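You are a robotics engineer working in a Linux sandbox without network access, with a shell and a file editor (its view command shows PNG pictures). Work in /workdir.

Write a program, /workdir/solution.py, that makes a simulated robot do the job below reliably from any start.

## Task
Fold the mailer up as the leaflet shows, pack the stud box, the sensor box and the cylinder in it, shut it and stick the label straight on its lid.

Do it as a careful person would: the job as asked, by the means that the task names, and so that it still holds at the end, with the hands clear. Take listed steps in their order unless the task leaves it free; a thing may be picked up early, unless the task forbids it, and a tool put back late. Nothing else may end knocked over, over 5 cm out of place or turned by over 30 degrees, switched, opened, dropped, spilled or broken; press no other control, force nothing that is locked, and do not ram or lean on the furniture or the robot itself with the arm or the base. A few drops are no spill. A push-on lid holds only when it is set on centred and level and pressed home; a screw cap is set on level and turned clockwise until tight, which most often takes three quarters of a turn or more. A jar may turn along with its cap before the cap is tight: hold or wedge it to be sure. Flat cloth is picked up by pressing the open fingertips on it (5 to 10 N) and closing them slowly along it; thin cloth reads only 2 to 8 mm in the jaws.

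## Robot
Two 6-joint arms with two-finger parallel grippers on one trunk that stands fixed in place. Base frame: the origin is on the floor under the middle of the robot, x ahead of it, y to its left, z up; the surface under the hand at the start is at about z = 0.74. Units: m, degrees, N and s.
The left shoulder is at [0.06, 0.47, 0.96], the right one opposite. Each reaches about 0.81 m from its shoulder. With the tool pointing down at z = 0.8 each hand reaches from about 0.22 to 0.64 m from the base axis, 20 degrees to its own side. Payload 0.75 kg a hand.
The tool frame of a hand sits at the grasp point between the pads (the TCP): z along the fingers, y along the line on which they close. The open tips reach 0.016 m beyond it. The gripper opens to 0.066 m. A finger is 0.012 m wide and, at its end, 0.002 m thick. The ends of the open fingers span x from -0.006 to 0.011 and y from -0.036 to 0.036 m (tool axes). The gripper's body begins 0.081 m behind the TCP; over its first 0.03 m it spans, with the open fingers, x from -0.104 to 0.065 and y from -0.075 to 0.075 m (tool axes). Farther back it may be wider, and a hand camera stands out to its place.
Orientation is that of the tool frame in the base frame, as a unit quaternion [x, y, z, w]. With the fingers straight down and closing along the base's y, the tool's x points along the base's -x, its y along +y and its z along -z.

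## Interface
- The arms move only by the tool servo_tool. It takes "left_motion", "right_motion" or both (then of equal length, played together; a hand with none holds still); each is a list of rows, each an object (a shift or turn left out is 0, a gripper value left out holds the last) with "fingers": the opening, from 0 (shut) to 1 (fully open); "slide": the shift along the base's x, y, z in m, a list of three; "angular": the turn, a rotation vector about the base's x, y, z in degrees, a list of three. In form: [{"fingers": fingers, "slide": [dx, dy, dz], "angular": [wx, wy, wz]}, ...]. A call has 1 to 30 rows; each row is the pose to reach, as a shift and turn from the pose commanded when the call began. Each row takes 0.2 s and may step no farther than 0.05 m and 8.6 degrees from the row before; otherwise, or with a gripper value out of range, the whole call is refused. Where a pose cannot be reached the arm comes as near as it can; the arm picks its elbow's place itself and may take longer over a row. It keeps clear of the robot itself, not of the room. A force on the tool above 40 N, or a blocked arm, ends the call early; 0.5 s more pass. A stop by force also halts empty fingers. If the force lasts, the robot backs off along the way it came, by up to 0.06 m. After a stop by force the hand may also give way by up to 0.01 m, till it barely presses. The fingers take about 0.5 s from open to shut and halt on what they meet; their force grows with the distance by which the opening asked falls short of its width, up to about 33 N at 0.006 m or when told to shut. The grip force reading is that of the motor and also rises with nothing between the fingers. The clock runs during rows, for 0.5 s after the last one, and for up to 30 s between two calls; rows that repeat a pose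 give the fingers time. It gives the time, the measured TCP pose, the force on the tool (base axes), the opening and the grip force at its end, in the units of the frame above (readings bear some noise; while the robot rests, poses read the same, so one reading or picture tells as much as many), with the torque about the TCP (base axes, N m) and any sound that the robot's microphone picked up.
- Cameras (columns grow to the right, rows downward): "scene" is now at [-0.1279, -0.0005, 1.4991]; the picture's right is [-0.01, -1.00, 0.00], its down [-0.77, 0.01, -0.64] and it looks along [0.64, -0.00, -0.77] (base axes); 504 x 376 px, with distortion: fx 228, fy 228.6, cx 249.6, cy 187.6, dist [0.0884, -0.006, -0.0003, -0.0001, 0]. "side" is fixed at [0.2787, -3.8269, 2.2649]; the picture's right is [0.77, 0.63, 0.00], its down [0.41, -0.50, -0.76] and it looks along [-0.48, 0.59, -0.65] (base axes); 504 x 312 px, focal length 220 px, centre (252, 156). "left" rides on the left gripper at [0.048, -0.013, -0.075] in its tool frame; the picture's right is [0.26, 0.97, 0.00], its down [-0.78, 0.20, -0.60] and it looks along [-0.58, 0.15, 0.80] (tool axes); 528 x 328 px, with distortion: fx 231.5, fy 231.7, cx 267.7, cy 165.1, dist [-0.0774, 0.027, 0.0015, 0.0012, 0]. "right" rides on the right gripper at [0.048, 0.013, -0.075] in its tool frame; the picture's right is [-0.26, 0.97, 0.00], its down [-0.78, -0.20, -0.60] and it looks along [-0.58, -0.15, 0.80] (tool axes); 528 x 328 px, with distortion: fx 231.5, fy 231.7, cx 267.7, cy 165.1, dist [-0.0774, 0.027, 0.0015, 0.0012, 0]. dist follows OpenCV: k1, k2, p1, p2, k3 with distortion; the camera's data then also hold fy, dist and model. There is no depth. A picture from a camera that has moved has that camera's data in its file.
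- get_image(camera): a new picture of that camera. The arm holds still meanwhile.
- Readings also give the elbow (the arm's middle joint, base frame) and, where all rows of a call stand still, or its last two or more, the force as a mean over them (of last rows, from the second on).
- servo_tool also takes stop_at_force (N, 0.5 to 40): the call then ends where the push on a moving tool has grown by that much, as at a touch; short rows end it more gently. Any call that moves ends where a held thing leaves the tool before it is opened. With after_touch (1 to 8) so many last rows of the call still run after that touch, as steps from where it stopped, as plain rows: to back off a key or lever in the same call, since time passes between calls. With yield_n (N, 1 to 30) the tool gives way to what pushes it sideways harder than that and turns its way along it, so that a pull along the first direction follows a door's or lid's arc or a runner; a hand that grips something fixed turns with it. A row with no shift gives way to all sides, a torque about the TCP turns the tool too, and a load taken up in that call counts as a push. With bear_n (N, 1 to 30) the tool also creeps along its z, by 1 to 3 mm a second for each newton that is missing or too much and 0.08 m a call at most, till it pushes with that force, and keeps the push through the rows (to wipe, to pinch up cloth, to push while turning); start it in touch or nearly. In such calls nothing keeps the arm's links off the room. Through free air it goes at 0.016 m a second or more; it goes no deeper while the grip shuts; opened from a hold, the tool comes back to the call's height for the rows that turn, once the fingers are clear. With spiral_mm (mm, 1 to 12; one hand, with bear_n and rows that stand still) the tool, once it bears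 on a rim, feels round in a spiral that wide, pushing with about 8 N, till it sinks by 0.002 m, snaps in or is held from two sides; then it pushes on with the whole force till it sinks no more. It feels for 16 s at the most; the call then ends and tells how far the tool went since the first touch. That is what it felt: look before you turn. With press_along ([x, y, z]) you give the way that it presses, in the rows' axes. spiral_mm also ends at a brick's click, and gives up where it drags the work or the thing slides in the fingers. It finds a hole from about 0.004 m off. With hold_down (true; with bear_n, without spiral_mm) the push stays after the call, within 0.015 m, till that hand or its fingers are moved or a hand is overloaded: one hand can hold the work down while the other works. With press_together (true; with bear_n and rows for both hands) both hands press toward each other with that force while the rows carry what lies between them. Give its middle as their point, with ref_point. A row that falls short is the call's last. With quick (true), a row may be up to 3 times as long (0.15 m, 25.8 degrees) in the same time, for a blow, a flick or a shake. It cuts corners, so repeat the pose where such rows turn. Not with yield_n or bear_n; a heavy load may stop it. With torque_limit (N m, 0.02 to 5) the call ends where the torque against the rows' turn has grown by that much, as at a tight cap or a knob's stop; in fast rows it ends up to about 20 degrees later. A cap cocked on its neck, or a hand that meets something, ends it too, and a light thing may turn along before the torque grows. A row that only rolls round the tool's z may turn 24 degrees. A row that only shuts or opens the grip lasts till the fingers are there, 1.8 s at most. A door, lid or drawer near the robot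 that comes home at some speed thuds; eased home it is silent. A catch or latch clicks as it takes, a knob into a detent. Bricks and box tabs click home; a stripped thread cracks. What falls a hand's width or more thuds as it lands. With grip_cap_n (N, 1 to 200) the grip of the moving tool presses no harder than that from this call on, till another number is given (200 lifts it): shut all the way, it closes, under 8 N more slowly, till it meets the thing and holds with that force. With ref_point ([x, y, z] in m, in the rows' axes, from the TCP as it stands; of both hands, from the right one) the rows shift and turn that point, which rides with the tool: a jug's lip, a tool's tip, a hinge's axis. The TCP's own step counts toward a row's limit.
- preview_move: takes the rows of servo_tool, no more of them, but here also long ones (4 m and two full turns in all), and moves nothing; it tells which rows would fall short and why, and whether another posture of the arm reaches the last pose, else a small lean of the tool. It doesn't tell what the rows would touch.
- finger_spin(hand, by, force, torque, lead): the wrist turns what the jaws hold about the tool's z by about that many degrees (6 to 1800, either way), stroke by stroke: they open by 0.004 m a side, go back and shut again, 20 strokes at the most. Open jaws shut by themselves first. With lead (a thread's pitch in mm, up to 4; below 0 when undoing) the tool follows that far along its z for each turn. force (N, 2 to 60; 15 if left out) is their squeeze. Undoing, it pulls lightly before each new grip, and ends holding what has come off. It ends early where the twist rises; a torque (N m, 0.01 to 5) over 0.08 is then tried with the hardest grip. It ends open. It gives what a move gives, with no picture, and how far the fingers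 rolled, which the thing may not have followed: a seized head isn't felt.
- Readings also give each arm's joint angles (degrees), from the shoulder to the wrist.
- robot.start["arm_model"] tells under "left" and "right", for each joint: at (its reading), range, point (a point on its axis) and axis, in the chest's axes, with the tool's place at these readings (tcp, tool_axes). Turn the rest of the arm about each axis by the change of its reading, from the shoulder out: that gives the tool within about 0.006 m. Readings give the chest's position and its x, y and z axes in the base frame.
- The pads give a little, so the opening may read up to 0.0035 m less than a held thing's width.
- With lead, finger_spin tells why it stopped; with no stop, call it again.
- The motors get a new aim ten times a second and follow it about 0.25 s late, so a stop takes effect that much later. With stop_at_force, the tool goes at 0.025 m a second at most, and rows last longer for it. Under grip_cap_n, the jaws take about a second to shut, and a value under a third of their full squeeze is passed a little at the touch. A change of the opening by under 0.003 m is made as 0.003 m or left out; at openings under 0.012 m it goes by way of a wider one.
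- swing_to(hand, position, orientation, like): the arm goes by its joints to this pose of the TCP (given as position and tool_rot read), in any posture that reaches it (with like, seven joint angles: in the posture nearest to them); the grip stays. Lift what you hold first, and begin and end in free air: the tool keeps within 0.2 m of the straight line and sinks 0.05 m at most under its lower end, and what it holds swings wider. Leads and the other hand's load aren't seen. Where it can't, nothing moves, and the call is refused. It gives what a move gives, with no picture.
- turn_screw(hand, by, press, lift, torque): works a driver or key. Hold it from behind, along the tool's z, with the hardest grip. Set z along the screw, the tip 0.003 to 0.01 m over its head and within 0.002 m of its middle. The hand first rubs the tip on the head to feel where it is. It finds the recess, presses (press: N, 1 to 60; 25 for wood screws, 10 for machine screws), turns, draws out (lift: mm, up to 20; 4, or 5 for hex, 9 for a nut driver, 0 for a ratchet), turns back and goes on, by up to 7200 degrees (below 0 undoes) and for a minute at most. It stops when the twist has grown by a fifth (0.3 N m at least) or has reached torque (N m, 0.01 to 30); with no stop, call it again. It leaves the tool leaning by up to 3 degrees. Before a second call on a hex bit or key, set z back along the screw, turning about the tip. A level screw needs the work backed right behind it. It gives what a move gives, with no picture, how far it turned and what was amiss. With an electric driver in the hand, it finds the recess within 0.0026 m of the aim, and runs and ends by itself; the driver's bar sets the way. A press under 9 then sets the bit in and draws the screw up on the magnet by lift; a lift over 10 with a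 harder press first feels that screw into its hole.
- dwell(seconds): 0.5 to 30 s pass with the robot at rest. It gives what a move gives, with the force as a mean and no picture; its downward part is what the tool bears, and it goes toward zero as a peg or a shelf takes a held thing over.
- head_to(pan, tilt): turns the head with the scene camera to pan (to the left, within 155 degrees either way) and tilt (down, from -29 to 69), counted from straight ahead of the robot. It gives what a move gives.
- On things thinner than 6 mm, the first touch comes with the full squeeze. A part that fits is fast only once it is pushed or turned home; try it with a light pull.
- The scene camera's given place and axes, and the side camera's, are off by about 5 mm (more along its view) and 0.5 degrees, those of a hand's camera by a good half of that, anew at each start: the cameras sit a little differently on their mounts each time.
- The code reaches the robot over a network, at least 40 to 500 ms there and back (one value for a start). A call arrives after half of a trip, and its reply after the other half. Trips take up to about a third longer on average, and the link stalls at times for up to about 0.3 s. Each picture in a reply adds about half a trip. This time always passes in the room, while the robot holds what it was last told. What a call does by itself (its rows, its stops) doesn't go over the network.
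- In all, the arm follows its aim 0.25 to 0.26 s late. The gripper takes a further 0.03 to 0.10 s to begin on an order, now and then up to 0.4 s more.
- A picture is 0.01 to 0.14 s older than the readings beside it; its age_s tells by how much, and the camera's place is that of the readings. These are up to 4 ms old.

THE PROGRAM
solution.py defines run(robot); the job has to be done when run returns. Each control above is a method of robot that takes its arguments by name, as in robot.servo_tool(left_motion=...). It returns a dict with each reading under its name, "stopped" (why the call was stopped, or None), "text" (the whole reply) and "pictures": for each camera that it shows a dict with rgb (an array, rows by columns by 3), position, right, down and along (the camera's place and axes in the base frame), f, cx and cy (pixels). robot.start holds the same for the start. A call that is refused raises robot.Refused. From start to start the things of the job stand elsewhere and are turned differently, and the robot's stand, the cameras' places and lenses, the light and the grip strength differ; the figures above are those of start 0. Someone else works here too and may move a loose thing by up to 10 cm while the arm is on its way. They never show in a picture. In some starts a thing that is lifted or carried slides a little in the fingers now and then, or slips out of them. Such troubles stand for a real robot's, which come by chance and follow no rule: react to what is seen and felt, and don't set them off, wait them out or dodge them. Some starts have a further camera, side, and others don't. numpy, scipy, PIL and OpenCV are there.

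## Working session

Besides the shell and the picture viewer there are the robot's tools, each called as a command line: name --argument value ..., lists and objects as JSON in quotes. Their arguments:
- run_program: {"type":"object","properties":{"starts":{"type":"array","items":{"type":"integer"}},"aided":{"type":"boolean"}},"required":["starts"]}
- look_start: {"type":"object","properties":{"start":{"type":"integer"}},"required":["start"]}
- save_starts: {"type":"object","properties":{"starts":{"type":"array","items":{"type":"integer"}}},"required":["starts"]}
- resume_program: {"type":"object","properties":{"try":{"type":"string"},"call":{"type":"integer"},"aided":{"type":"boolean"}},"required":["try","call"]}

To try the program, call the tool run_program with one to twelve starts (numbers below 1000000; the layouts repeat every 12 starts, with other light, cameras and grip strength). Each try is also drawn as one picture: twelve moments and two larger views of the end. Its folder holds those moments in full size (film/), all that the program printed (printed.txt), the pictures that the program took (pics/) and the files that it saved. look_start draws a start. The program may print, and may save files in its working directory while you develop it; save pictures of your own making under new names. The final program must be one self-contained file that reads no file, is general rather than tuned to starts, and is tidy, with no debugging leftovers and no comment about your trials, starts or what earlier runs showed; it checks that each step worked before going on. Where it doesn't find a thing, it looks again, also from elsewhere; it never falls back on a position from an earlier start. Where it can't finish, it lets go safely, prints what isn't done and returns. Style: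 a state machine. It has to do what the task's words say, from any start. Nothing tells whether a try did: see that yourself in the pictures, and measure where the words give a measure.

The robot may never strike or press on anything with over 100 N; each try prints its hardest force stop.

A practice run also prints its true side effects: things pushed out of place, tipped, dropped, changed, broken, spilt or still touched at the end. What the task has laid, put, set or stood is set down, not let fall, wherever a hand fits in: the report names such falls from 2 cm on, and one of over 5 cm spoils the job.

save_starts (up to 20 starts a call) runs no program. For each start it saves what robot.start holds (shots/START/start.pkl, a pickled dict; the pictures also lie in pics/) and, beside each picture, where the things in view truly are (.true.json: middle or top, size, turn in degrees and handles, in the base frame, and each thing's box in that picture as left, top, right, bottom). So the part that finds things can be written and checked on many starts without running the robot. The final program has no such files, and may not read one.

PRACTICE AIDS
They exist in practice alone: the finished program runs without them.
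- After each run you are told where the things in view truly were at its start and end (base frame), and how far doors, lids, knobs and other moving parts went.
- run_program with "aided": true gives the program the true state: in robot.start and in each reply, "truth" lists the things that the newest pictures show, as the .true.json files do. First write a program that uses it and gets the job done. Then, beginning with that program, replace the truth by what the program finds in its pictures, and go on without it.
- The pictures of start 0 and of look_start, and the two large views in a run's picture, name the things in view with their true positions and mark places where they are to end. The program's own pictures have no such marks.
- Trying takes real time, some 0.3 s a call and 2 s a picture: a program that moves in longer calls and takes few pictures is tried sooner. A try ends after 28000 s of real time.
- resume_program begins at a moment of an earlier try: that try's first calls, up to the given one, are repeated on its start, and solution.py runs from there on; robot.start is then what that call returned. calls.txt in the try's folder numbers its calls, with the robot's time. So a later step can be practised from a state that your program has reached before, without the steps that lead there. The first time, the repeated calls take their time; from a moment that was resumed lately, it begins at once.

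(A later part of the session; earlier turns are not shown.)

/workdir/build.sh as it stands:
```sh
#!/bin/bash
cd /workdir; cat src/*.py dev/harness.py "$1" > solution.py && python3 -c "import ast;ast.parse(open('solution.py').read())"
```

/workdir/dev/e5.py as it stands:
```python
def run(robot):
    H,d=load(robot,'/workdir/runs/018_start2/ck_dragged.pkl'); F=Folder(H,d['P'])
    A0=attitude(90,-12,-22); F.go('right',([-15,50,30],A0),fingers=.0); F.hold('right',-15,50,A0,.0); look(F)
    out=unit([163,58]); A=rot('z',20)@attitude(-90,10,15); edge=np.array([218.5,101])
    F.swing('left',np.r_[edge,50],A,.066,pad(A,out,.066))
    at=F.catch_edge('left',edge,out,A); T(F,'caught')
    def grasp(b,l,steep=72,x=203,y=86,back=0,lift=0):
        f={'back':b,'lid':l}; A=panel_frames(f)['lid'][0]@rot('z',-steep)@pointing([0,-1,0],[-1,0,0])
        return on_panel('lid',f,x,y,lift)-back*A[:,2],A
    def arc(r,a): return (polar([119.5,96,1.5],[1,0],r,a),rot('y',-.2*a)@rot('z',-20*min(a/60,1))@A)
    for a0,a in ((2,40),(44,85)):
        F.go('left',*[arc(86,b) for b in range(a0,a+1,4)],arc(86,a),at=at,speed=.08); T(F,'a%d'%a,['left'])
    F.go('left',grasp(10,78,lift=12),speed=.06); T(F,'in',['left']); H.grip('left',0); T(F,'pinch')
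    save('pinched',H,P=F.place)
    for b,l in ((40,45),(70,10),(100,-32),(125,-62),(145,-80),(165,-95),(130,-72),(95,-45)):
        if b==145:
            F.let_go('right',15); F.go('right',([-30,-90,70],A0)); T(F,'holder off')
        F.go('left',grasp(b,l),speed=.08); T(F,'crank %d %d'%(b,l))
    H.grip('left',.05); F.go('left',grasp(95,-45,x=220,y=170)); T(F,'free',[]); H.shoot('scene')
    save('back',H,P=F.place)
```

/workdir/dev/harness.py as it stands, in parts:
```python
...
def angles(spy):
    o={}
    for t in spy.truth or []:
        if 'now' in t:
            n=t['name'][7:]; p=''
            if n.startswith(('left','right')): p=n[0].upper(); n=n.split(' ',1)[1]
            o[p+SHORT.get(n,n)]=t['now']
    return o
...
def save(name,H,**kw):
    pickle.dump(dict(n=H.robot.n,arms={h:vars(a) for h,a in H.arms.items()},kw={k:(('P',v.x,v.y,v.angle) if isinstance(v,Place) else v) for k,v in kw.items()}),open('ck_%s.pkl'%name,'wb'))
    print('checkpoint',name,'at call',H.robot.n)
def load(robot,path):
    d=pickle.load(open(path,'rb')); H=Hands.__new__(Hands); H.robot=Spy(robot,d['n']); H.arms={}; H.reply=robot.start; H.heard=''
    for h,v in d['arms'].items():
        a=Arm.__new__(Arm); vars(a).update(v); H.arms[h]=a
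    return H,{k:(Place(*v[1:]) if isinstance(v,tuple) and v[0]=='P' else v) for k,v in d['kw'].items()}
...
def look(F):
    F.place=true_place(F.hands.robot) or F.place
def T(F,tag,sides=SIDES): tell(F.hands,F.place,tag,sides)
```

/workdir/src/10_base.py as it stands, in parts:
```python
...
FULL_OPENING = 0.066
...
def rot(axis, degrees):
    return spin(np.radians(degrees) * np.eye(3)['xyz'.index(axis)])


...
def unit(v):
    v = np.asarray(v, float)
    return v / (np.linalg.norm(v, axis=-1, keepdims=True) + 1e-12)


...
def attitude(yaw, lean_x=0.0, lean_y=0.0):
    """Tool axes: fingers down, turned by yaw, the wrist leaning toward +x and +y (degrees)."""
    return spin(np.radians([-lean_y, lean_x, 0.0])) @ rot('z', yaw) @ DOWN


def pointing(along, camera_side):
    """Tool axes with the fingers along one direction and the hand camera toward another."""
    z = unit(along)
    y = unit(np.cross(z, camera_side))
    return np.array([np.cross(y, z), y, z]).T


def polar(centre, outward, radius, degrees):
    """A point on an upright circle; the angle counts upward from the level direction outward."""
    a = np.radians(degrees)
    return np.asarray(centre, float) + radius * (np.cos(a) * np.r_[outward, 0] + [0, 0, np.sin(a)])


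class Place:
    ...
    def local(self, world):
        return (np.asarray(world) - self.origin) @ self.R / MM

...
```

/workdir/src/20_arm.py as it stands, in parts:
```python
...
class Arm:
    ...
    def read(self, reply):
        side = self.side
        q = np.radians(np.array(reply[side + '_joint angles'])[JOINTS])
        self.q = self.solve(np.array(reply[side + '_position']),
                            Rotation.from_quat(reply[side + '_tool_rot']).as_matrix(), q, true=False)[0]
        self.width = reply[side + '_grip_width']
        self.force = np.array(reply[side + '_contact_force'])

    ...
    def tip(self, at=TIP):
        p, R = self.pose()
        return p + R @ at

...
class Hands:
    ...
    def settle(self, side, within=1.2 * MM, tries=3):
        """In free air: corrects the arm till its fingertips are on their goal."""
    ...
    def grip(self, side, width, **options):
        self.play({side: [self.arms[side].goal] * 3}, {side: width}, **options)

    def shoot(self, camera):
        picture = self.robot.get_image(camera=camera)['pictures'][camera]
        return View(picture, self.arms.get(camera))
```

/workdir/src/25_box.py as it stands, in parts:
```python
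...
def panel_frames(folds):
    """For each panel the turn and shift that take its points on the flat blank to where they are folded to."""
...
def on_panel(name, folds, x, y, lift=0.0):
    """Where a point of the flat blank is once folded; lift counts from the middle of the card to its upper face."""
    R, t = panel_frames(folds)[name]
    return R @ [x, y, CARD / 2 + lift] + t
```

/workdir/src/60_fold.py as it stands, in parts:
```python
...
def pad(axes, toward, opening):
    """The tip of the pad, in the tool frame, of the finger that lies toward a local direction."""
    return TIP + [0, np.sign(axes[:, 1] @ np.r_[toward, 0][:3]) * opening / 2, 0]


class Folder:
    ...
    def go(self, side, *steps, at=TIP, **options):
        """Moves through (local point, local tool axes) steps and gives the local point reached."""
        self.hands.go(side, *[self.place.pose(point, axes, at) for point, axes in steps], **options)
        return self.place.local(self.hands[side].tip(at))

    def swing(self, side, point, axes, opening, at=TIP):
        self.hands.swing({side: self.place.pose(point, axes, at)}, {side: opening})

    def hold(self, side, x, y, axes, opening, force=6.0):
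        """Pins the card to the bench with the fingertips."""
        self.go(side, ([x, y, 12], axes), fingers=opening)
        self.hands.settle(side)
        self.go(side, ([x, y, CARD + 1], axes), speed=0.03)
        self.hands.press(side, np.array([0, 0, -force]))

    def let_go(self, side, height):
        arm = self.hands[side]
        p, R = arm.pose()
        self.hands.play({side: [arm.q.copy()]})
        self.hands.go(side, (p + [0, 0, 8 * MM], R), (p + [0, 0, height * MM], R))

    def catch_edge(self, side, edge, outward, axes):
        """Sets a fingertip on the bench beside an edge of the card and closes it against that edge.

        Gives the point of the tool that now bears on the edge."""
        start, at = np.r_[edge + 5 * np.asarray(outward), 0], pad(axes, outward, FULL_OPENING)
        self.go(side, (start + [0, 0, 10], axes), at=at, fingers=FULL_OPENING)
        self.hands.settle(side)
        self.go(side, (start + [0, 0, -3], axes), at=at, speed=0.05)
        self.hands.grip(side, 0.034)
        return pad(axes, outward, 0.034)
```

resume_program --try "018_start2" --call 32 --aided true

```text
start 2: the program ran to its end; ended at 106 s after 21 calls; force stops 0; side effects: spares box is still touched; picture: runs/022_start2/film.png
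truly, at the start (base frame, m): mailer middle [0.291, 0.009, 0.741], turned -95.0 degrees; stud box middle [0.233, 0.347, 0.749], turned -79.0 degrees; mailer inside top [0.295, 0.008, 0.743], turned -95.0 degrees; sensor box middle [0.373, 0.317, 0.748], turned -90.0 degrees; cylinder middle [0.52, 0.319, 0.748], turned 50.0 degrees; label middle [0.449, -0.286, 0.815], turned -99.0 degrees; mailer back wall middle [0.379, 0.0, 0.741], turned to -0.0 degrees (shut 90.0, open 0.0); mailer right outer wall middle [0.279, -0.121, 0.741], turned to -0.0 degrees (shut 90.0, open 0.0); mailer front wall middle [0.204, 0.017, 0.741], turned to 0.0 degrees (shut 90.0, open 0.0); mailer right back ear middle [0.366, -0.119, 0.741], turned to 0.0 degrees (shut 90.0, open 0.0); mailer right wall top middle [0.276, -0.155, 0.741], turned to 0.0 degrees (shut 90.0, open 0.0); mailer right inner wall middle [0.272, -0.189, 0.741], turned to 0.0 degrees (shut 90.0, open 0.0); mailer left outer wall middle [0.303, 0.138, 0.741], turned to -0.0 degrees (shut 90.0, open 0.0); mailer lid middle [0.465, -0.008, 0.741], turned to -0.0 degrees (shut 90.0, open 0.0); mailer left back ear middle [0.389, 0.12, 0.741], turned to 0.0 degrees (shut 90.0, open 0.0); mailer left front ear middle [0.216, 0.136, 0.741], turned to -0.0 degrees (shut 90.0, open 0.0)
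truly, at the end (base frame, m): mailer middle [0.315, 0.025, 0.741], turned -88.0 degrees; stud box middle [0.233, 0.347, 0.749], turned -79.0 degrees; mailer inside top [0.319, 0.026, 0.743], turned -88.0 degrees; sensor box middle [0.373, 0.317, 0.748], turned -90.0 degrees; cylinder middle [0.52, 0.319, 0.748], turned 50.0 degrees; label middle [0.449, -0.286, 0.815], turned -99.0 degrees; mailer left lid wing middle [0.485, 0.143, 0.742], turned to 1.0 degrees (shut 90.0, open 0.0); mailer left outer wall middle [0.309, 0.155, 0.742], turned to 0.0 degrees (shut 90.0, open 0.0); mailer front wall middle [0.227, 0.022, 0.742], turned to 0.1 degrees (shut 90.0, open 0.0); mailer left front ear middle [0.223, 0.142, 0.742], turned to 0.0 degrees (shut 90.0, open 0.0); mailer left back ear middle [0.396, 0.149, 0.742], turned to 0.0 degrees (shut 90.0, open 0.0); mailer back wall middle [0.403, 0.029, 0.742], turned to 0.0 degrees (shut 90.0, open 0.0); mailer left wall top middle [0.308, 0.19, 0.742], turned to -0.0 degrees (shut 90.0, open 0.0); mailer lid middle [0.489, 0.032, 0.742], turned to -0.1 degrees (shut 90.0, open 0.0); mailer tuck flap middle [0.572, 0.036, 0.742], turned to 0.0 degrees (shut 90.0, open 0.0); mailer left inner wall middle [0.307, 0.224, 0.742], turned to -0.0 degrees (shut 90.0, open 0.0)
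truly, parts that move: mailer back wall turns from 90 (shut) to 0 (open) degrees: -0 at the start, -0 to 2.8 on the way, 0 at the end; mailer right outer wall turns from 90 (shut) to 0 (open) degrees: -0 at the start, -0 to -0 on the way, 0 at the end; mailer front wall turns from 90 (shut) to 0 (open) degrees: 0 at the start, 0 to 0.1 on the way, 0.1 at the end; mailer right back ear turns from 90 (shut) to 0 (open) degrees: 0 at the start, 0 to 0 on the way, 0 at the end; mailer right wall top turns from 90 (shut) to 0 (open) degrees: 0 at the start, 0 to 0.4 on the way, 0.4 at the end; mailer right inner wall turns from 90 (shut) to 0 (open) degrees: 0 at the start, 0 to 0 on the way, -0 at the end; mailer left outer wall turns from 90 (shut) to 0 (open) degrees: -0 at the start, -0 to -0 on the way, 0 at the end; mailer lid turns from 90 (shut) to 0 (open) degrees: -0 at the start, -0.1 to 2 on the way, -0.1 at the end
checkpoint caught at call 44
2 [213.9 100.    7.7] [205.4  96.    4.5] [10.9 -3.1 -2.9] 35.2 {'B': 1.4, 'lid': 0.7, 'Lw': 0.5}
6 [213.4 100.   14.4] [205.   96.   10.5] [12.1 -4.6 -2.1] 35.2 {'B': 2.8, 'lid': 2.0, 'Lw': 1.0}
10 [207.4  95.3  17.2] [204.2  96.   16.4] [ 6.8 -3.6 -2.2] 34.6 {'B': 0.0, 'lid': -0.1, 'Lw': 1.1}
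16 [204.   95.8  26.2] [202.2  96.   25.2] [ 6.4 -3.3 -1.9] 34.6 {'B': 0.0, 'lid': -0.1, 'Lw': 1.0}
22 [200.6  95.5  34.5] [199.2  96.   33.7] [ 6.9 -4.7 -2.6] 34.6 {'B': 0.0, 'lid': -0.1, 'Lw': 1.0}
30 [195.3  96.   45.3] [194.   96.   44.5] [ 7.5 -5.2 -0.8] 34.6 {'B': 0.0, 'lid': -0.1, 'Lw': 1.0}
40 [188.   95.7  58.1] [185.4  96.   56.8] [ 6.5 -4.7 -2. ] 34.6 {'B': 0.0, 'lid': -0.1, 'Lw': 1.0}
```

```bash
cd /workdir && cat > dev/e6.py <<'E'
def run(robot):
    H,d=load(robot,'/workdir/runs/022_start2/ck_caught.pkl'); F=Folder(H,d['P'])
    edge=np.array([218.5,101,0]); o2=unit([163,58]); out=np.r_[o2,0]
    H.grip('left',.066); F.let_go('left',12)
    for yaw,lx,ly,pre in [(20,10,15,10),(32,10,15,10),(20,10,15,17),(32,10,15,17),(20,10,3,10),(20,10,3,17)]*2:
        look(F); A=rot('z',yaw)@attitude(-90,lx,ly)
        try:
            at=F.catch_edge('left',edge[:2],o2,A); p0=F.place.local(H['left'].tip(at))
            pts=[(polar([119.5,101-.35*pre,1.5],[1,0],99-pre*.94,a),rot('y',-.2*a)@A) for a in (0,5,10,15,21)]
            p=F.go('left',*pts,at=at,speed=.08); a=angles(H.robot)
            h=163*np.sin(np.radians(a['B']))+100*np.sin(np.radians(a['lid']))
            print(yaw,lx,ly,pre,p0,p,'B=%.1f lid=%.1f diff %.1f'%(a['B'],a['lid'],p[2]-h),'f',H['left'].force,F.place)
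            F.go('left',(edge+14*out+[0,0,25],A),at=at,fingers=.066)
        except Trouble as e: print(yaw,lx,ly,pre,e)
E
./build.sh dev/e6.py
```

```text
(no output)
```

resume_program --try "022_start2" --call 44 --aided true

```text
start 2: the program ran to its end; ended at 240 s after 83 calls; force stops 0; side effects: spares box is still touched; picture: runs/023_start2/film.png
truly, at the start (base frame, m): mailer middle [0.291, 0.009, 0.741], turned -95.0 degrees; stud box middle [0.233, 0.347, 0.749], turned -79.0 degrees; mailer inside top [0.295, 0.008, 0.743], turned -95.0 degrees; sensor box middle [0.373, 0.317, 0.748], turned -90.0 degrees; cylinder middle [0.52, 0.319, 0.748], turned 50.0 degrees; label middle [0.449, -0.286, 0.815], turned -99.0 degrees; mailer back wall middle [0.379, 0.0, 0.741], turned to -0.0 degrees (shut 90.0, open 0.0); mailer right outer wall middle [0.279, -0.121, 0.741], turned to -0.0 degrees (shut 90.0, open 0.0); mailer front wall middle [0.204, 0.017, 0.741], turned to 0.0 degrees (shut 90.0, open 0.0); mailer right back ear middle [0.366, -0.119, 0.741], turned to 0.0 degrees (shut 90.0, open 0.0); mailer right wall top middle [0.276, -0.155, 0.741], turned to 0.0 degrees (shut 90.0, open 0.0); mailer right inner wall middle [0.272, -0.189, 0.741], turned to 0.0 degrees (shut 90.0, open 0.0); mailer left outer wall middle [0.303, 0.138, 0.741], turned to -0.0 degrees (shut 90.0, open 0.0); mailer lid middle [0.465, -0.008, 0.741], turned to -0.0 degrees (shut 90.0, open 0.0); mailer left back ear middle [0.389, 0.12, 0.741], turned to 0.0 degrees (shut 90.0, open 0.0); mailer left front ear middle [0.216, 0.136, 0.741], turned to -0.0 degrees (shut 90.0, open 0.0)
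truly, at the end (base frame, m): mailer middle [0.307, 0.026, 0.741], turned -83.0 degrees; stud box middle [0.233, 0.347, 0.749], turned -79.0 degrees; mailer inside top [0.311, 0.026, 0.743], turned -83.0 degrees; sensor box middle [0.373, 0.317, 0.748], turned -90.0 degrees; cylinder middle [0.52, 0.319, 0.748], turned 50.0 degrees; label middle [0.449, -0.286, 0.815], turned -99.0 degrees; mailer left lid wing middle [0.467, 0.157, 0.742], turned to 1.0 degrees (shut 90.0, open 0.0); mailer left outer wall middle [0.291, 0.155, 0.742], turned to 0.3 degrees (shut 90.0, open 0.0); mailer front wall middle [0.22, 0.015, 0.742], turned to 0.3 degrees (shut 90.0, open 0.0); mailer left front ear middle [0.206, 0.134, 0.742], turned to 0.3 degrees (shut 90.0, open 0.0); mailer back wall middle [0.395, 0.037, 0.742], turned to 0.2 degrees (shut 90.0, open 0.0); mailer tuck flap middle [0.563, 0.058, 0.742], turned to 0.5 degrees (shut 90.0, open 0.0); mailer left wall top middle [0.287, 0.19, 0.742], turned to -0.0 degrees (shut 90.0, open 0.0); mailer lid middle [0.48, 0.048, 0.742], turned to -0.3 degrees (shut 90.0, open 0.0); mailer left back ear middle [0.378, 0.156, 0.742], turned to 0.3 degrees (shut 90.0, open 0.0); mailer left inner wall middle [0.283, 0.224, 0.742], turned to -0.0 degrees (shut 90.0, open 0.0)
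truly, parts that move: mailer back wall turns from 90 (shut) to 0 (open) degrees: -0 at the start, -0 to 8.7 on the way, 0.2 at the end; mailer right outer wall turns from 90 (shut) to 0 (open) degrees: -0 at the start, -0 to -0 on the way, 0 at the end; mailer front wall turns from 90 (shut) to 0 (open) degrees: 0 at the start, 0 to 0.4 on the way, 0.3 at the end; mailer right back ear turns from 90 (shut) to 0 (open) degrees: 0 at the start, 0 to 0 on the way, 0 at the end; mailer right wall top turns from 90 (shut) to 0 (open) degrees: 0 at the start, 0 to 0.4 on the way, 0.4 at the end; mailer right inner wall turns from 90 (shut) to 0 (open) degrees: 0 at the start, 0 to 0 on the way, -0 at the end; mailer left outer wall turns from 90 (shut) to 0 (open) degrees: -0 at the start, -0 to 0.3 on the way, 0.3 at the end; mailer lid turns from 90 (shut) to 0 (open) degrees: -0 at the start, -0.5 to 7.8 on the way, -0.3 at the end
20 10 15 10 [212.7 102.9   2.7] [209.1 102.6  35.6] B=7.9 lid=6.0 diff 2.8 f [10.5 -3.5 -2.5] (0.3150, 0.0250, 2.0)
32 10 15 10 [216.4 100.2   3.3] [210.8 102.4  39.6] B=8.7 lid=7.0 diff 2.8 f [11.7 -4.6 -2.4] (0.3130, 0.0250, 3.0)
20 10 15 17 [214.8  99.8   2.3] [209.5 100.5  37.8] B=8.0 lid=7.3 diff 2.4 f [13.7 -3.5 -1.6] (0.3120, 0.0250, 3.0)
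32 10 15 17 [216.9  99.5   2.5] [210.7 101.2  39. ] B=8.0 lid=7.7 diff 2.9 f [14.6 -1.7 -0.3] (0.3110, 0.0250, 4.0)
20 10 3 10 [214.1 100.1   3.4] [210.  100.1  35.9] B=7.6 lid=6.1 diff 3.7 f [11.5 -4.5 -1.3] (0.3100, 0.0260, 4.0)
20 10 3 17 [215.3 100.6   3. ] [209.4 101.9  38.5] B=8.3 lid=7.8 diff 1.4 f [14.9 -3.4 -0.3] (0.3090, 0.0260, 4.0)
20 10 15 10 [215.  101.1   2.3] [210.7 101.1  37.3] B=8.4 lid=6.7 diff 1.8 f [11.3 -3.5 -2.3] (0.3090, 0.0260, 5.0)
32 10 15 10 [216.3  98.6   2.5] [211.8  99.9  38.1] B=8.3 lid=6.8 diff 2.7 f [12.  -4.2 -1.5] (0.3090, 0.0260, 5.0)
20 10 15 17 [216.   98.4   2.7] [210.4 100.2  38.3] B=8.0 lid=7.7 diff 2.2 f [12.9 -3.  -1.3] (0.3080, 0.0260, 6.0)
32 10 15 17 [217.1  97.9   3.1] [212.1  99.5  37.7] B=7.8 lid=7.4 diff 2.7 f [12.9 -1.6 -1.6] (0.3080, 0.0260, 7.0)
20 10 3 10 [215.2 100.8   2.4] [202.3  97.7  32.7] B=-0.0 lid=0.1 diff 32.5 f [ 7.  -5.2 -2.1] (0.3080, 0.0260, 7.0)
20 10 3 17 [215.9 100.1   2.3] [210.6 100.4  37.5] B=7.9 lid=7.4 diff 2.2 f [13.1 -3.5 -1.2] (0.3070, 0.0260, 7.0)
```

```bash
cd /workdir
python3 - <<'E'
s=open('dev/e5.py').read()
s=s.replace("def arc(r,a): return (polar([119.5,96,1.5],[1,0],r,a),rot('y',-.2*a)@rot('z',-20*min(a/60,1))@A)","def arc(r,a): return (polar([119.5,95,1.5],[1,0],r,a),rot('y',-.2*a)@rot('z',-20*np.clip((a-45)/40,0,1))@A)")
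s=s.replace("((2,40),(44,85))","((0,40),(44,85))").replace("arc(86,","arc(82,")
s=s.replace("    save('pinched',H,P=F.place)\n","    save('pinched',H,P=F.place)\n    if H['left'].width<.001: return\n")
open('dev/e5.py','w').write(s)
E
./build.sh dev/e5.py
```

```text
(no output)
```

resume_program --try "018_start2" --call 32 --aided true

```text
start 2: the program ran to its end; ended at 106 s after 16 calls; force stops 0; side effects: spares box is still touched; picture: runs/024_start2/film.png
truly, at the start (base frame, m): mailer middle [0.291, 0.009, 0.741], turned -95.0 degrees; stud box middle [0.233, 0.347, 0.749], turned -79.0 degrees; mailer inside top [0.295, 0.008, 0.743], turned -95.0 degrees; sensor box middle [0.373, 0.317, 0.748], turned -90.0 degrees; cylinder middle [0.52, 0.319, 0.748], turned 50.0 degrees; label middle [0.449, -0.286, 0.815], turned -99.0 degrees; mailer back wall middle [0.379, 0.0, 0.741], turned to -0.0 degrees (shut 90.0, open 0.0); mailer right outer wall middle [0.279, -0.121, 0.741], turned to -0.0 degrees (shut 90.0, open 0.0); mailer front wall middle [0.204, 0.017, 0.741], turned to 0.0 degrees (shut 90.0, open 0.0); mailer right back ear middle [0.366, -0.119, 0.741], turned to 0.0 degrees (shut 90.0, open 0.0); mailer right wall top middle [0.276, -0.155, 0.741], turned to 0.0 degrees (shut 90.0, open 0.0); mailer right inner wall middle [0.272, -0.189, 0.741], turned to 0.0 degrees (shut 90.0, open 0.0); mailer left outer wall middle [0.303, 0.138, 0.741], turned to -0.0 degrees (shut 90.0, open 0.0); mailer lid middle [0.465, -0.008, 0.741], turned to -0.0 degrees (shut 90.0, open 0.0); mailer left back ear middle [0.389, 0.12, 0.741], turned to 0.0 degrees (shut 90.0, open 0.0); mailer left front ear middle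 [0.216, 0.136, 0.741], turned to -0.0 degrees (shut 90.0, open 0.0)
truly, at the end (base frame, m): mailer middle [0.31, 0.024, 0.741], turned -88.0 degrees; stud box middle [0.233, 0.347, 0.749], turned -79.0 degrees; mailer inside top [0.314, 0.024, 0.743], turned -88.0 degrees; sensor box middle [0.373, 0.317, 0.748], turned -90.0 degrees; cylinder middle [0.52, 0.319, 0.748], turned 50.0 degrees; label middle [0.449, -0.286, 0.815], turned -99.0 degrees; mailer left outer wall middle [0.306, 0.154, 0.741], turned to 0.0 degrees (shut 90.0, open 0.0); mailer front wall middle [0.222, 0.022, 0.742], turned to 0.1 degrees (shut 90.0, open 0.0); mailer left lid wing middle [0.473, 0.139, 0.77], turned to 0.1 degrees (shut 90.0, open 0.0); mailer left front ear middle [0.22, 0.141, 0.742], turned to 0.0 degrees (shut 90.0, open 0.0); mailer left back ear middle [0.393, 0.147, 0.742], turned to 0.1 degrees (shut 90.0, open 0.0); mailer back wall middle [0.398, 0.027, 0.741], turned to -0.0 degrees (shut 90.0, open 0.0); mailer left wall top middle [0.305, 0.189, 0.742], turned to -0.0 degrees (shut 90.0, open 0.0); mailer lid middle [0.476, 0.029, 0.77], turned to 31.5 degrees (shut 90.0, open 0.0); mailer left inner wall middle [0.304, 0.223, 0.742], turned to -0.0 degrees (shut 90.0, open 0.0); mailer tuck flap middle [0.547, 0.031, 0.813], turned to 0.0 degrees (shut 90.0, open 0.0)
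truly, parts that move: mailer back wall turns from 90 (shut) to 0 (open) degrees: -0 at the start, -0 to 12.9 on the way, -0 at the end; mailer right outer wall turns from 90 (shut) to 0 (open) degrees: -0 at the start, -0 to -0 on the way, 0 at the end; mailer front wall turns from 90 (shut) to 0 (open) degrees: 0 at the start, 0 to 0.1 on the way, 0.1 at the end; mailer right back ear turns from 90 (shut) to 0 (open) degrees: 0 at the start, 0 to 0 on the way, 0 at the end; mailer right wall top turns from 90 (shut) to 0 (open) degrees: 0 at the start, 0 to 0.4 on the way, 0.4 at the end; mailer right inner wall turns from 90 (shut) to 0 (open) degrees: 0 at the start, 0 to 0 on the way, -0 at the end; mailer left outer wall turns from 90 (shut) to 0 (open) degrees: -0 at the start, -0 to -0 on the way, 0 at the end; mailer lid turns from 90 (shut) to 0 (open) degrees: -0 at the start, -0 to 71.7 on the way, 31.5 at the end
44 caught m(-2,-1,1,a0,t0)  | l(197,96,5)e(5,4,3)f(-5,6,5)w34 r(-17,50,7)e(2,9,16)f(2,5,12)w0
45 a40 m(-4,-1,1,a1,t0) B=13 Lw=7 lid=14 | l(180,99,62)e(13,9,8)f(14,-2,1)w36
46 a85 m(-5,-1,1,a1,t0) Lw=7 lid=72 | l(122,103,93)e(13,8,12)f(9,1,6)w35
47 in m(-6,-2,1,a0,t0) lid=32 | l(109,90,95)e(-0,4,-2)f(-4,4,0)w34
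48 pinch m(-6,-2,1,a0,t0) lid=32 | l(108,89,95)e(-1,3,-1)f(-5,4,-1)w0 r(-21,49,7)e(-2,9,15)f(-1,1,14)w0
checkpoint pinched at call 48
```

```bash
cd /workdir && cat > dev/e5.py <<'E'
def run(robot):
    H,d=load(robot,'/workdir/runs/018_start2/ck_dragged.pkl'); F=Folder(H,d['P'])
    A0=attitude(90,-12,-22); F.go('right',([-15,50,30],A0),fingers=.0); F.hold('right',-15,50,A0,.0); look(F)
    out=unit([163,58]); A=rot('z',20)@attitude(-90,10,15); edge=np.array([218.5,101])
    F.swing('left',np.r_[edge,50],A,.066,pad(A,out,.066))
    at=F.catch_edge('left',edge,out,A); T(F,'caught')
    def grasp(b,l,steep=65,tilt=0,x=203,y=86,lift=0):
        f={'back':b,'lid':l}; A=panel_frames(f)['lid'][0]@rot('z',-steep)@rot('x',tilt)@pointing([0,-1,0],[-1,0,0])
        return on_panel('lid',f,x,y,lift),A
    def arc(r,a): return (polar([119.5,95,1.5],[1,0],r,a),rot('y',-.2*a)@A)
    F.go('left',*[arc(82+max(b-30,0)*.15,b) for b in range(0,76,5)],at=at,speed=.08); T(F,'lifted',['left'])
    F.go('left',arc(130,75),at=at); T(F,'off',[]); look(F)
    if angles(H.robot)['lid']<15: return
    F.go('left',grasp(0,27,35,30,235,165,70),fingers=.066)
    F.go('left',grasp(0,27,35,30,230,150,10),grasp(0,27,35,30,205,105,10)); T(F,'fork',['left'])
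    F.go('left',grasp(8,52,45,15,205,100,25),grasp(15,62,65,lift=15)); T(F,'in',['left']); H.grip('left',0); T(F,'pinch')
    save('pinched',H,P=F.place)
    if H['left'].width<.001: return
    for b,l in ((40,40),(70,5),(100,-32),(125,-62),(145,-80),(165,-95),(130,-72),(95,-45)):
        if b==145:
            F.let_go('right',15); F.go('right',([-30,-90,70],A0)); T(F,'holder off')
        F.go('left',grasp(b,l),speed=.08); T(F,'crank %d %d'%(b,l))
    H.grip('left',.05); F.go('left',grasp(95,-45,x=220,y=170)); T(F,'free',[]); H.shoot('scene')
    save('back',H,P=F.place)
E
./build.sh dev/e5.py
```

```text
(no output)
```

resume_program --try "018_start2" --call 32 --aided true

```text
start 2: the program ran to its end; ended at 100 s after 13 calls; force stops 0; side effects: spares box is still touched; picture: runs/025_start2/film.png
truly, at the start (base frame, m): mailer middle [0.291, 0.009, 0.741], turned -95.0 degrees; stud box middle [0.233, 0.347, 0.749], turned -79.0 degrees; mailer inside top [0.295, 0.008, 0.743], turned -95.0 degrees; sensor box middle [0.373, 0.317, 0.748], turned -90.0 degrees; cylinder middle [0.52, 0.319, 0.748], turned 50.0 degrees; label middle [0.449, -0.286, 0.815], turned -99.0 degrees; mailer back wall middle [0.379, 0.0, 0.741], turned to -0.0 degrees (shut 90.0, open 0.0); mailer right outer wall middle [0.279, -0.121, 0.741], turned to -0.0 degrees (shut 90.0, open 0.0); mailer front wall middle [0.204, 0.017, 0.741], turned to 0.0 degrees (shut 90.0, open 0.0); mailer right back ear middle [0.366, -0.119, 0.741], turned to 0.0 degrees (shut 90.0, open 0.0); mailer right wall top middle [0.276, -0.155, 0.741], turned to 0.0 degrees (shut 90.0, open 0.0); mailer right inner wall middle [0.272, -0.189, 0.741], turned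 to 0.0 degrees (shut 90.0, open 0.0); mailer left outer wall middle [0.303, 0.138, 0.741], turned to -0.0 degrees (shut 90.0, open 0.0); mailer lid middle [0.465, -0.008, 0.741], turned to -0.0 degrees (shut 90.0, open 0.0); mailer left back ear middle [0.389, 0.12, 0.741], turned to 0.0 degrees (shut 90.0, open 0.0); mailer left front ear middle [0.216, 0.136, 0.741], turned to -0.0 degrees (shut 90.0, open 0.0)
truly, at the end (base frame, m): mailer middle [0.314, 0.026, 0.741], turned -87.0 degrees; stud box middle [0.233, 0.347, 0.749], turned -79.0 degrees; mailer inside top [0.318, 0.026, 0.743], turned -87.0 degrees; sensor box middle [0.373, 0.317, 0.748], turned -90.0 degrees; cylinder middle [0.52, 0.319, 0.748], turned 50.0 degrees; label middle [0.449, -0.286, 0.815], turned -99.0 degrees; mailer left outer wall middle [0.307, 0.156, 0.741], turned to 0.0 degrees (shut 90.0, open 0.0); mailer front wall middle [0.226, 0.021, 0.742], turned to 0.2 degrees (shut 90.0, open 0.0); mailer left front ear middle [0.221, 0.141, 0.742], turned to 0.1 degrees (shut 90.0, open 0.0); mailer back wall middle [0.402, 0.03, 0.741], turned to -0.0 degrees (shut 90.0, open 0.0); mailer left wall top middle [0.306, 0.19, 0.742], turned to -0.0 degrees (shut 90.0, open 0.0); mailer left back ear middle [0.394, 0.15, 0.742], turned to 0.0 degrees (shut 90.0, open 0.0); mailer left lid wing middle [0.483, 0.144, 0.746], turned to -0.0 degrees (shut 90.0, open 0.0); mailer left inner wall middle [0.304, 0.225, 0.742], turned to -0.0 degrees (shut 90.0, open 0.0); mailer lid middle [0.488, 0.034, 0.746], turned to 4.3 degrees (shut 90.0, open 0.0); mailer right outer wall middle [0.32, -0.104, 0.742], turned to 0.3 degrees (shut 90.0, open 0.0)
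truly, parts that move: mailer back wall turns from 90 (shut) to 0 (open) degrees: -0 at the start, -0 to -0 on the way, -0 at the end; mailer right outer wall turns from 90 (shut) to 0 (open) degrees: -0 at the start, -0 to 0.3 on the way, 0.3 at the end; mailer front wall turns from 90 (shut) to 0 (open) degrees: 0 at the start, 0 to 0.2 on the way, 0.2 at the end; mailer right back ear turns from 90 (shut) to 0 (open) degrees: 0 at the start, 0 to 0 on the way, 0 at the end; mailer right wall top turns from 90 (shut) to 0 (open) degrees: 0 at the start, 0 to 0.4 on the way, 0.4 at the end; mailer right inner wall turns from 90 (shut) to 0 (open) degrees: 0 at the start, 0 to 0 on the way, -0 at the end; mailer left outer wall turns from 90 (shut) to 0 (open) degrees: -0 at the start, -0 to -0 on the way, 0 at the end; mailer lid turns from 90 (shut) to 0 (open) degrees: -0 at the start, -0 to 4.3 on the way, 4.3 at the end
43 caught m(-1,-1,1,a0,t0)  | l(200,93,7)e(7,1,4)f(1,0,2)w35 r(-16,49,7)e(3,9,16)f(2,4,12)w0
44 lifted m(-2,0,1,a1,t0) lid=4 | l(127,90,86)e(1,-0,0)f(4,-4,-2)w34
45 off m(-2,0,1,a1,t0) lid=4 |
```

```bash
cd /workdir && cat > dev/e6.py <<'E'
def run(robot):
    H,d=load(robot,'/workdir/runs/022_start2/ck_caught.pkl'); F=Folder(H,d['P'])
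    edge=np.array([218.5,101,0]); o2=unit([163,58]); out=np.r_[o2,0]
    H.grip('left',.066); F.let_go('left',12)
    for mode,yaw,lx,ly,deep in [('close',32,10,15,-8),('slide',32,10,15,-8),('close',20,10,3,-8),('slide',20,10,3,-8),('slide',32,25,25,-8),('slide',20,6,3,-12)]*2:
        look(F); A=rot('z',yaw)@attitude(-90,lx,ly); at=pad(A,o2,.066)
        def to(gap,z,**k): return F.go('left',(edge+gap*out+[0,0,z],A),at=at,speed=.05,**k)
        def rel(p): return '(%.1f,%.1f,f%.0f)'%((p-edge)@out,p[2],H['left'].force[2])
        try:
            to(4,10,fingers=.066); H.settle('left'); s=rel(to(4,deep))
            if mode=='close': H.grip('left',.034); at=pad(A,o2,.034)
            s+=rel(to(-17,deep/2))
            pts=[(polar([119.5,95,1.5],[1,0],83,a),rot('y',-.2*a)@A) for a in (0,5,10,15,21)]
            for k in range(2):
                p=F.go('left',*pts,at=at,speed=.08); a=angles(H.robot); pts=pts[-1:]*12
                h=163*np.sin(np.radians(a['B']))+100*np.sin(np.radians(a['lid']))
                s+=' diff %.1f'%(p[2]-h)
            print(mode,yaw,lx,ly,deep,s,'f',H['left'].force)
            F.go('left',(edge+14*out+[0,0,25],A),at=at,fingers=.066)
        except Trouble as e: print(mode,yaw,lx,ly,e)
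E
./build.sh dev/e6.py
```

```text
(no output)
```

resume_program --try "022_start2" --call 44 --aided true

```text
start 2: the program ran to its end; ended at 285 s after 94 calls; force stops 0; side effects: spares box is still touched; picture: runs/026_start2/film.png
truly, at the start (base frame, m): mailer middle [0.291, 0.009, 0.741], turned -95.0 degrees; stud box middle [0.233, 0.347, 0.749], turned -79.0 degrees; mailer inside top [0.295, 0.008, 0.743], turned -95.0 degrees; sensor box middle [0.373, 0.317, 0.748], turned -90.0 degrees; cylinder middle [0.52, 0.319, 0.748], turned 50.0 degrees; label middle [0.449, -0.286, 0.815], turned -99.0 degrees; mailer back wall middle [0.379, 0.0, 0.741], turned to -0.0 degrees (shut 90.0, open 0.0); mailer right outer wall middle [0.279, -0.121, 0.741], turned to -0.0 degrees (shut 90.0, open 0.0); mailer front wall middle [0.204, 0.017, 0.741], turned to 0.0 degrees (shut 90.0, open 0.0); mailer right back ear middle [0.366, -0.119, 0.741], turned to 0.0 degrees (shut 90.0, open 0.0); mailer right wall top middle [0.276, -0.155, 0.741], turned to 0.0 degrees (shut 90.0, open 0.0); mailer right inner wall middle [0.272, -0.189, 0.741], turned to 0.0 degrees (shut 90.0, open 0.0); mailer left outer wall middle [0.303, 0.138, 0.741], turned to -0.0 degrees (shut 90.0, open 0.0); mailer lid middle [0.465, -0.008, 0.741], turned to -0.0 degrees (shut 90.0, open 0.0); mailer left back ear middle [0.389, 0.12, 0.741], turned to 0.0 degrees (shut 90.0, open 0.0); mailer left front ear middle [0.216, 0.136, 0.741], turned to -0.0 degrees (shut 90.0, open 0.0)
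truly, at the end (base frame, m): mailer middle [0.309, 0.028, 0.741], turned -82.0 degrees; stud box middle [0.233, 0.347, 0.749], turned -79.0 degrees; mailer inside top [0.313, 0.028, 0.743], turned -82.0 degrees; sensor box middle [0.373, 0.317, 0.748], turned -90.0 degrees; cylinder middle [0.52, 0.319, 0.748], turned 50.0 degrees; label middle [0.449, -0.286, 0.815], turned -99.0 degrees; mailer left lid wing middle [0.468, 0.16, 0.742], turned to 1.4 degrees (shut 90.0, open 0.0); mailer left outer wall middle [0.292, 0.157, 0.742], turned to 0.1 degrees (shut 90.0, open 0.0); mailer front wall middle [0.222, 0.016, 0.742], turned to 0.2 degrees (shut 90.0, open 0.0); mailer left front ear middle [0.207, 0.135, 0.742], turned to 0.1 degrees (shut 90.0, open 0.0); mailer lid middle [0.482, 0.051, 0.742], turned to -0.3 degrees (shut 90.0, open 0.0); mailer tuck flap middle [0.564, 0.062, 0.742], turned to 0.9 degrees (shut 90.0, open 0.0); mailer back wall middle [0.396, 0.039, 0.742], turned to 0.2 degrees (shut 90.0, open 0.0); mailer left wall top middle [0.287, 0.191, 0.742], turned to -0.0 degrees (shut 90.0, open 0.0); mailer left back ear middle [0.379, 0.158, 0.742], turned to 0.1 degrees (shut 90.0, open 0.0); mailer left inner wall middle [0.283, 0.225, 0.742], turned to -0.0 degrees (shut 90.0, open 0.0)
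truly, parts that move: mailer back wall turns from 90 (shut) to 0 (open) degrees: -0 at the start, -0 to 8.6 on the way, 0.2 at the end; mailer right outer wall turns from 90 (shut) to 0 (open) degrees: -0 at the start, -0 to -0 on the way, -0 at the end; mailer front wall turns from 90 (shut) to 0 (open) degrees: 0 at the start, 0 to 0.2 on the way, 0.2 at the end; mailer right back ear turns from 90 (shut) to 0 (open) degrees: 0 at the start, 0 to 0 on the way, 0 at the end; mailer right wall top turns from 90 (shut) to 0 (open) degrees: 0 at the start, 0 to 0 on the way, 0 at the end; mailer right inner wall turns from 90 (shut) to 0 (open) degrees: 0 at the start, 0 to 0 on the way, 0 at the end; mailer left outer wall turns from 90 (shut) to 0 (open) degrees: -0 at the start, -0 to 0.2 on the way, 0.1 at the end; mailer lid turns from 90 (shut) to 0 (open) degrees: -0 at the start, -0.8 to 8.7 on the way, -0.3 at the end
close 32 10 15 -8 (4.8,2.1,f13)(-3.6,3.1,f-2) diff 2.8 diff 3.0 f [12.  -2.2 -0.6]
slide 32 10 15 -8 (4.8,1.9,f16)(-1.9,2.4,f-2) diff 2.5 diff 2.3 f [12.7 -1.6 -0.2]
close 20 10 3 -8 (4.8,0.8,f17)(-4.2,1.4,f-2) diff 0.5 diff 0.5 f [13.9 -2.8 -1. ]
slide 20 10 3 -8 (5.4,0.9,f12)(-3.2,2.3,f-3) diff 1.4 diff 1.5 f [11.6 -1.7 -1. ]
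slide 32 25 25 -8 (5.9,2.8,f17)(-0.9,3.8,f-3) diff 3.2 diff 3.0 f [12.   0.1 -2. ]
slide 20 6 3 -12 (5.0,0.6,f14)(-3.0,0.8,f-4) diff 0.5 diff 0.5 f [12.7 -2.7 -0.2]
close 32 10 15 -8 (3.6,1.8,f17)(-3.3,2.5,f-2) diff 3.0 diff 2.9 f [13.7 -0.1 -1.4]
slide 32 10 15 -8 (5.4,1.9,f14)(-1.7,4.8,f-3) diff 1.8 diff 1.9 f [11.6  0.2 -1.2]
close 20 10 3 -8 (3.8,0.5,f17)(-3.9,1.3,f-1) diff 1.2 diff 1.1 f [14.  -1.9 -0.8]
slide 20 10 3 -8 (4.7,0.7,f11)(-3.1,1.9,f-3) diff 1.3 diff 1.3 f [12.8 -1.7 -1.5]
slide 32 25 25 -8 (5.2,3.2,f14)(-1.2,3.7,f-3) diff 3.9 diff 3.9 f [14.8 -0.1 -0.7]
slide 20 6 3 -12 (5.4,0.2,f18)(-3.8,0.5,f-2) diff 0.4 diff 0.5 f [13.2 -1.2 -1.3]
```

```bash
cd /workdir
python3 - <<'E'
s=open('src/60_fold.py').read()
i=s.index('        start, at = np.r_[edge + 5')
s=s[:i]+'''        edge, out, at = np.r_[edge, 0], np.r_[outward, 0], pad(axes, outward, FULL_OPENING)
        self.go(side, (edge + 5 * out + [0, 0, 10], axes), at=at, fingers=FULL_OPENING)
        self.hands.settle(side)
        self.go(side, (edge + 5 * out - [0, 0, 8], axes), at=at, speed=0.05)
        self.hands.grip(side, 0.038)
        at = pad(axes, outward, 0.038)
        self.go(side, (edge - 17 * out - [0, 0, 8], axes), at=at, speed=0.05)
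        return at
'''
open('src/60_fold.py','w').write(s)
s=open('dev/e5.py').read()
s=s.replace("A=rot('z',20)@attitude(-90,10,15)","A=rot('z',30)@attitude(-90,9,12)")
open('dev/e5.py','w').write(s)
E
./build.sh dev/e5.py
```

```text
(no output)
```

resume_program --try "018_start2" --call 32 --aided true

```text
start 2: the program ran to its end; ended at 135 s after 31 calls; force stops 0; side effects: none; picture: runs/027_start2/film.png
truly, at the start (base frame, m): mailer middle [0.291, 0.009, 0.741], turned -95.0 degrees; stud box middle [0.233, 0.347, 0.749], turned -79.0 degrees; mailer inside top [0.295, 0.008, 0.743], turned -95.0 degrees; sensor box middle [0.373, 0.317, 0.748], turned -90.0 degrees; cylinder middle [0.52, 0.319, 0.748], turned 50.0 degrees; label middle [0.449, -0.286, 0.815], turned -99.0 degrees; mailer back wall middle [0.379, 0.0, 0.741], turned to -0.0 degrees (shut 90.0, open 0.0); mailer right outer wall middle [0.279, -0.121, 0.741], turned to -0.0 degrees (shut 90.0, open 0.0); mailer front wall middle [0.204, 0.017, 0.741], turned to 0.0 degrees (shut 90.0, open 0.0); mailer right back ear middle [0.366, -0.119, 0.741], turned to 0.0 degrees (shut 90.0, open 0.0); mailer right wall top middle [0.276, -0.155, 0.741], turned to 0.0 degrees (shut 90.0, open 0.0); mailer right inner wall middle [0.272, -0.189, 0.741], turned to 0.0 degrees (shut 90.0, open 0.0); mailer left outer wall middle [0.303, 0.138, 0.741], turned to -0.0 degrees (shut 90.0, open 0.0); mailer lid middle [0.465, -0.008, 0.741], turned to -0.0 degrees (shut 90.0, open 0.0); mailer left back ear middle [0.389, 0.12, 0.741], turned to 0.0 degrees (shut 90.0, open 0.0); mailer left front ear middle [0.216, 0.136, 0.741], turned to -0.0 degrees (shut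 90.0, open 0.0)
truly, at the end (base frame, m): mailer middle [0.261, 0.006, 0.741], turned -81.0 degrees; stud box middle [0.233, 0.347, 0.749], turned -79.0 degrees; mailer inside top [0.265, 0.006, 0.743], turned -81.0 degrees; sensor box middle [0.373, 0.317, 0.748], turned -90.0 degrees; cylinder middle [0.52, 0.319, 0.748], turned 50.0 degrees; label middle [0.449, -0.286, 0.815], turned -99.0 degrees; mailer right outer wall middle [0.281, -0.123, 0.742], turned to 0.5 degrees (shut 90.0, open 0.0); mailer right back ear middle [0.362, -0.1, 0.755], turned to 0.0 degrees (shut 90.0, open 0.0); mailer left lid wing middle [0.388, 0.137, 0.814], turned to -0.8 degrees (shut 90.0, open 0.0); mailer right wall top middle [0.286, -0.157, 0.742], turned to -0.2 degrees (shut 90.0, open 0.0); mailer back wall middle [0.345, 0.019, 0.755], turned to 26.0 degrees (shut 90.0, open 0.0); mailer right lid wing middle [0.421, -0.081, 0.815], turned to 0.0 degrees (shut 90.0, open 0.0); mailer right inner wall middle [0.292, -0.191, 0.742], turned to -0.4 degrees (shut 90.0, open 0.0); mailer front wall middle [0.175, -0.008, 0.742], turned to 0.2 degrees (shut 90.0, open 0.0); mailer lid middle [0.404, 0.028, 0.814], turned to 29.2 degrees (shut 90.0, open 0.0); mailer tuck flap middle [0.451, 0.035, 0.882], turned to 0.0 degrees (shut 90.0, open 0.0)
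truly, parts that move: mailer back wall turns from 90 (shut) to 0 (open) degrees: -0 at the start, -0 to 64.2 on the way, 26 at the end; mailer right outer wall turns from 90 (shut) to 0 (open) degrees: -0 at the start, -0 to 0.5 on the way, 0.5 at the end; mailer front wall turns from 90 (shut) to 0 (open) degrees: 0 at the start, 0 to 0.3 on the way, 0.2 at the end; mailer right back ear turns from 90 (shut) to 0 (open) degrees: 0 at the start, 0 to 0 on the way, 0 at the end; mailer right wall top turns from 90 (shut) to 0 (open) degrees: 0 at the start, -0.2 to 0.4 on the way, -0.2 at the end; mailer right inner wall turns from 90 (shut) to 0 (open) degrees: 0 at the start, -0.4 to 0 on the way, -0.4 at the end; mailer left outer wall turns from 90 (shut) to 0 (open) degrees: -0 at the start, -0.5 to -0 on the way, -0.3 at the end; mailer lid turns from 90 (shut) to 0 (open) degrees: -0 at the start, -0 to 71 on the way, 29.2 at the end
43 caught m(-0,-1,1,a0,t0)  | l(199,92,5)e(13,5,10)f(16,-5,0)w39 r(-16,49,7)e(3,9,16)f(-1,1,16)w0
44 lifted m(-4,-1,1,a1,t0) Lw=10 lid=66 | l(134,94,91)e(8,8,5)f(8,1,2)w39
45 off m(-4,-1,1,a1,t0) lid=27 | 
47 fork m(0,0,1,a0,t0) lid=27 | l(188,107,48)e(-3,2,-2)f(2,-1,1)w66
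48 in m(0,0,1,a0,t0) B=9 Lw=2 lid=58 | l(123,91,100)e(1,5,-3)f(-4,5,-1)w66
49 pinch m(0,0,1,a0,t0) B=13 Lw=2 lid=71 | l(124,90,101)e(3,4,-2)f(-1,3,0)w3 r(-15,50,7)e(-1,8,16)f(-3,1,15)w0
checkpoint pinched at call 49
50 crank 40 40 m(0,0,2,a0,t0) B=30 lid=52 | l(120,90,118)e(1,4,-6)f(7,-5,-4)w2 r(-15,50,7)e(-1,8,16)f(-0,1,15)w0
51 crank 70 5 m(0,0,1,a1,t0) B=54 lid=28 | l(103,90,137)e(3,4,-4)f(3,-0,-4)w3 r(-15,50,7)e(-1,8,16)f(-1,1,14)w0
52 crank 100 -32 m(0,0,1,a1,t0) B=64 Lw=5 lid=22 | l(86,90,144)e(9,4,3)f(8,0,6)w5 r(-15,50,7)e(-1,8,16)f(-2,0,14)w0
53 crank 125 -62 m(0,0,1,a1,t0) B=58 Lw=11 lid=38 | l(74,89,140)e(16,3,12)f(13,1,14)w10 r(-15,50,7)e(-1,8,15)f(-2,1,15)w0
56 holder off m(-76,-19,6,a7,t4) B=32 Lw=-6 lid=27 | l(57,88,123)e(-1,2,-4)f(-0,-1,1)w2 r(-31,-92,68)e(-1,-2,-2)f(3,4,-2)w0
57 crank 145 -80 m(-95,-20,3,a6,t1) B=30 Lw=-6 lid=35 | l(40,88,111)e(0,1,-2)f(5,-3,-1)w2 r(-31,-92,68)e(-1,-2,-2)f(2,4,-1)w0
58 crank 165 -95 m(-107,-21,12,a6,t8) B=21 Lw=-5 lid=57 | l(27,87,97)e(3,1,1)f(7,-3,1)w2 r(-31,-92,68)e(-1,-2,-2)f(2,4,-2)w0
59 crank 130 -72 m(-87,-16,8,a6,t5) B=25 Lw=-5 lid=28 | l(58,89,117)e(-2,3,-4)f(-6,3,0)w2 r(-31,-93,68)e(-1,-3,-2)f(2,4,-2)w0
60 crank 95 -45 m(-54,-17,30,a6,t1) B=25 Lw=-5 lid=24 | l(103,89,124)e(-1,3,-4)f(-7,3,0)w2 r(-31,-93,69)e(-0,-3,-1)f(1,3,-2)w0
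62 free m(-52,-16,1,a6,t0) B=26 lid=29 | 
checkpoint back at call 63
```

```bash
cd /workdir && cat > dev/e7.py <<'E'
def run(robot):
    H,d=load(robot,'/workdir/runs/027_start2/ck_pinched.pkl'); F=Folder(H,d['P']); A0=attitude(90,-12,-22)
    def pin(phi,r,psi,steep=65):
        return polar([56.5,86,1.5],[1,0],r,phi),rot('y',-psi)@rot('z',-steep)@pointing([0,-1,0],[-1,0,0])
    def grasp(b,l,twist=0,x=204,y=86):
        return on_panel('lid',{'back':b,'lid':l},x,y),pin(0,0,b+l-twist)[1]
    for a in ((62,146,75),(62,155,55),(62,155,40),(62,153,28),(64,146,25),(68,138,28)):
        F.go('left',pin(*a),speed=.08); T(F,'pin %d %d %d'%a,['left'])
    if angles(H.robot)['lid']>0: return
    for b,l,t in ((110,-60,10),(130,-72,5),(150,-85,0),(168,-97,0),(130,-75,0),(95,-50,0)):
        if b==150:
            F.let_go('right',15); F.go('right',([-30,-90,70],A0)); T(F,'holder off')
        F.go('left',grasp(b,l,t),speed=.08); T(F,'crank %d %d'%(b,l))
    H.grip('left',.05); F.go('left',grasp(95,-50,x=220,y=170)); T(F,'free',[]); H.shoot('scene')
    save('back',H,P=F.place)
E
./build.sh dev/e7.py
```

```text
(no output)
```

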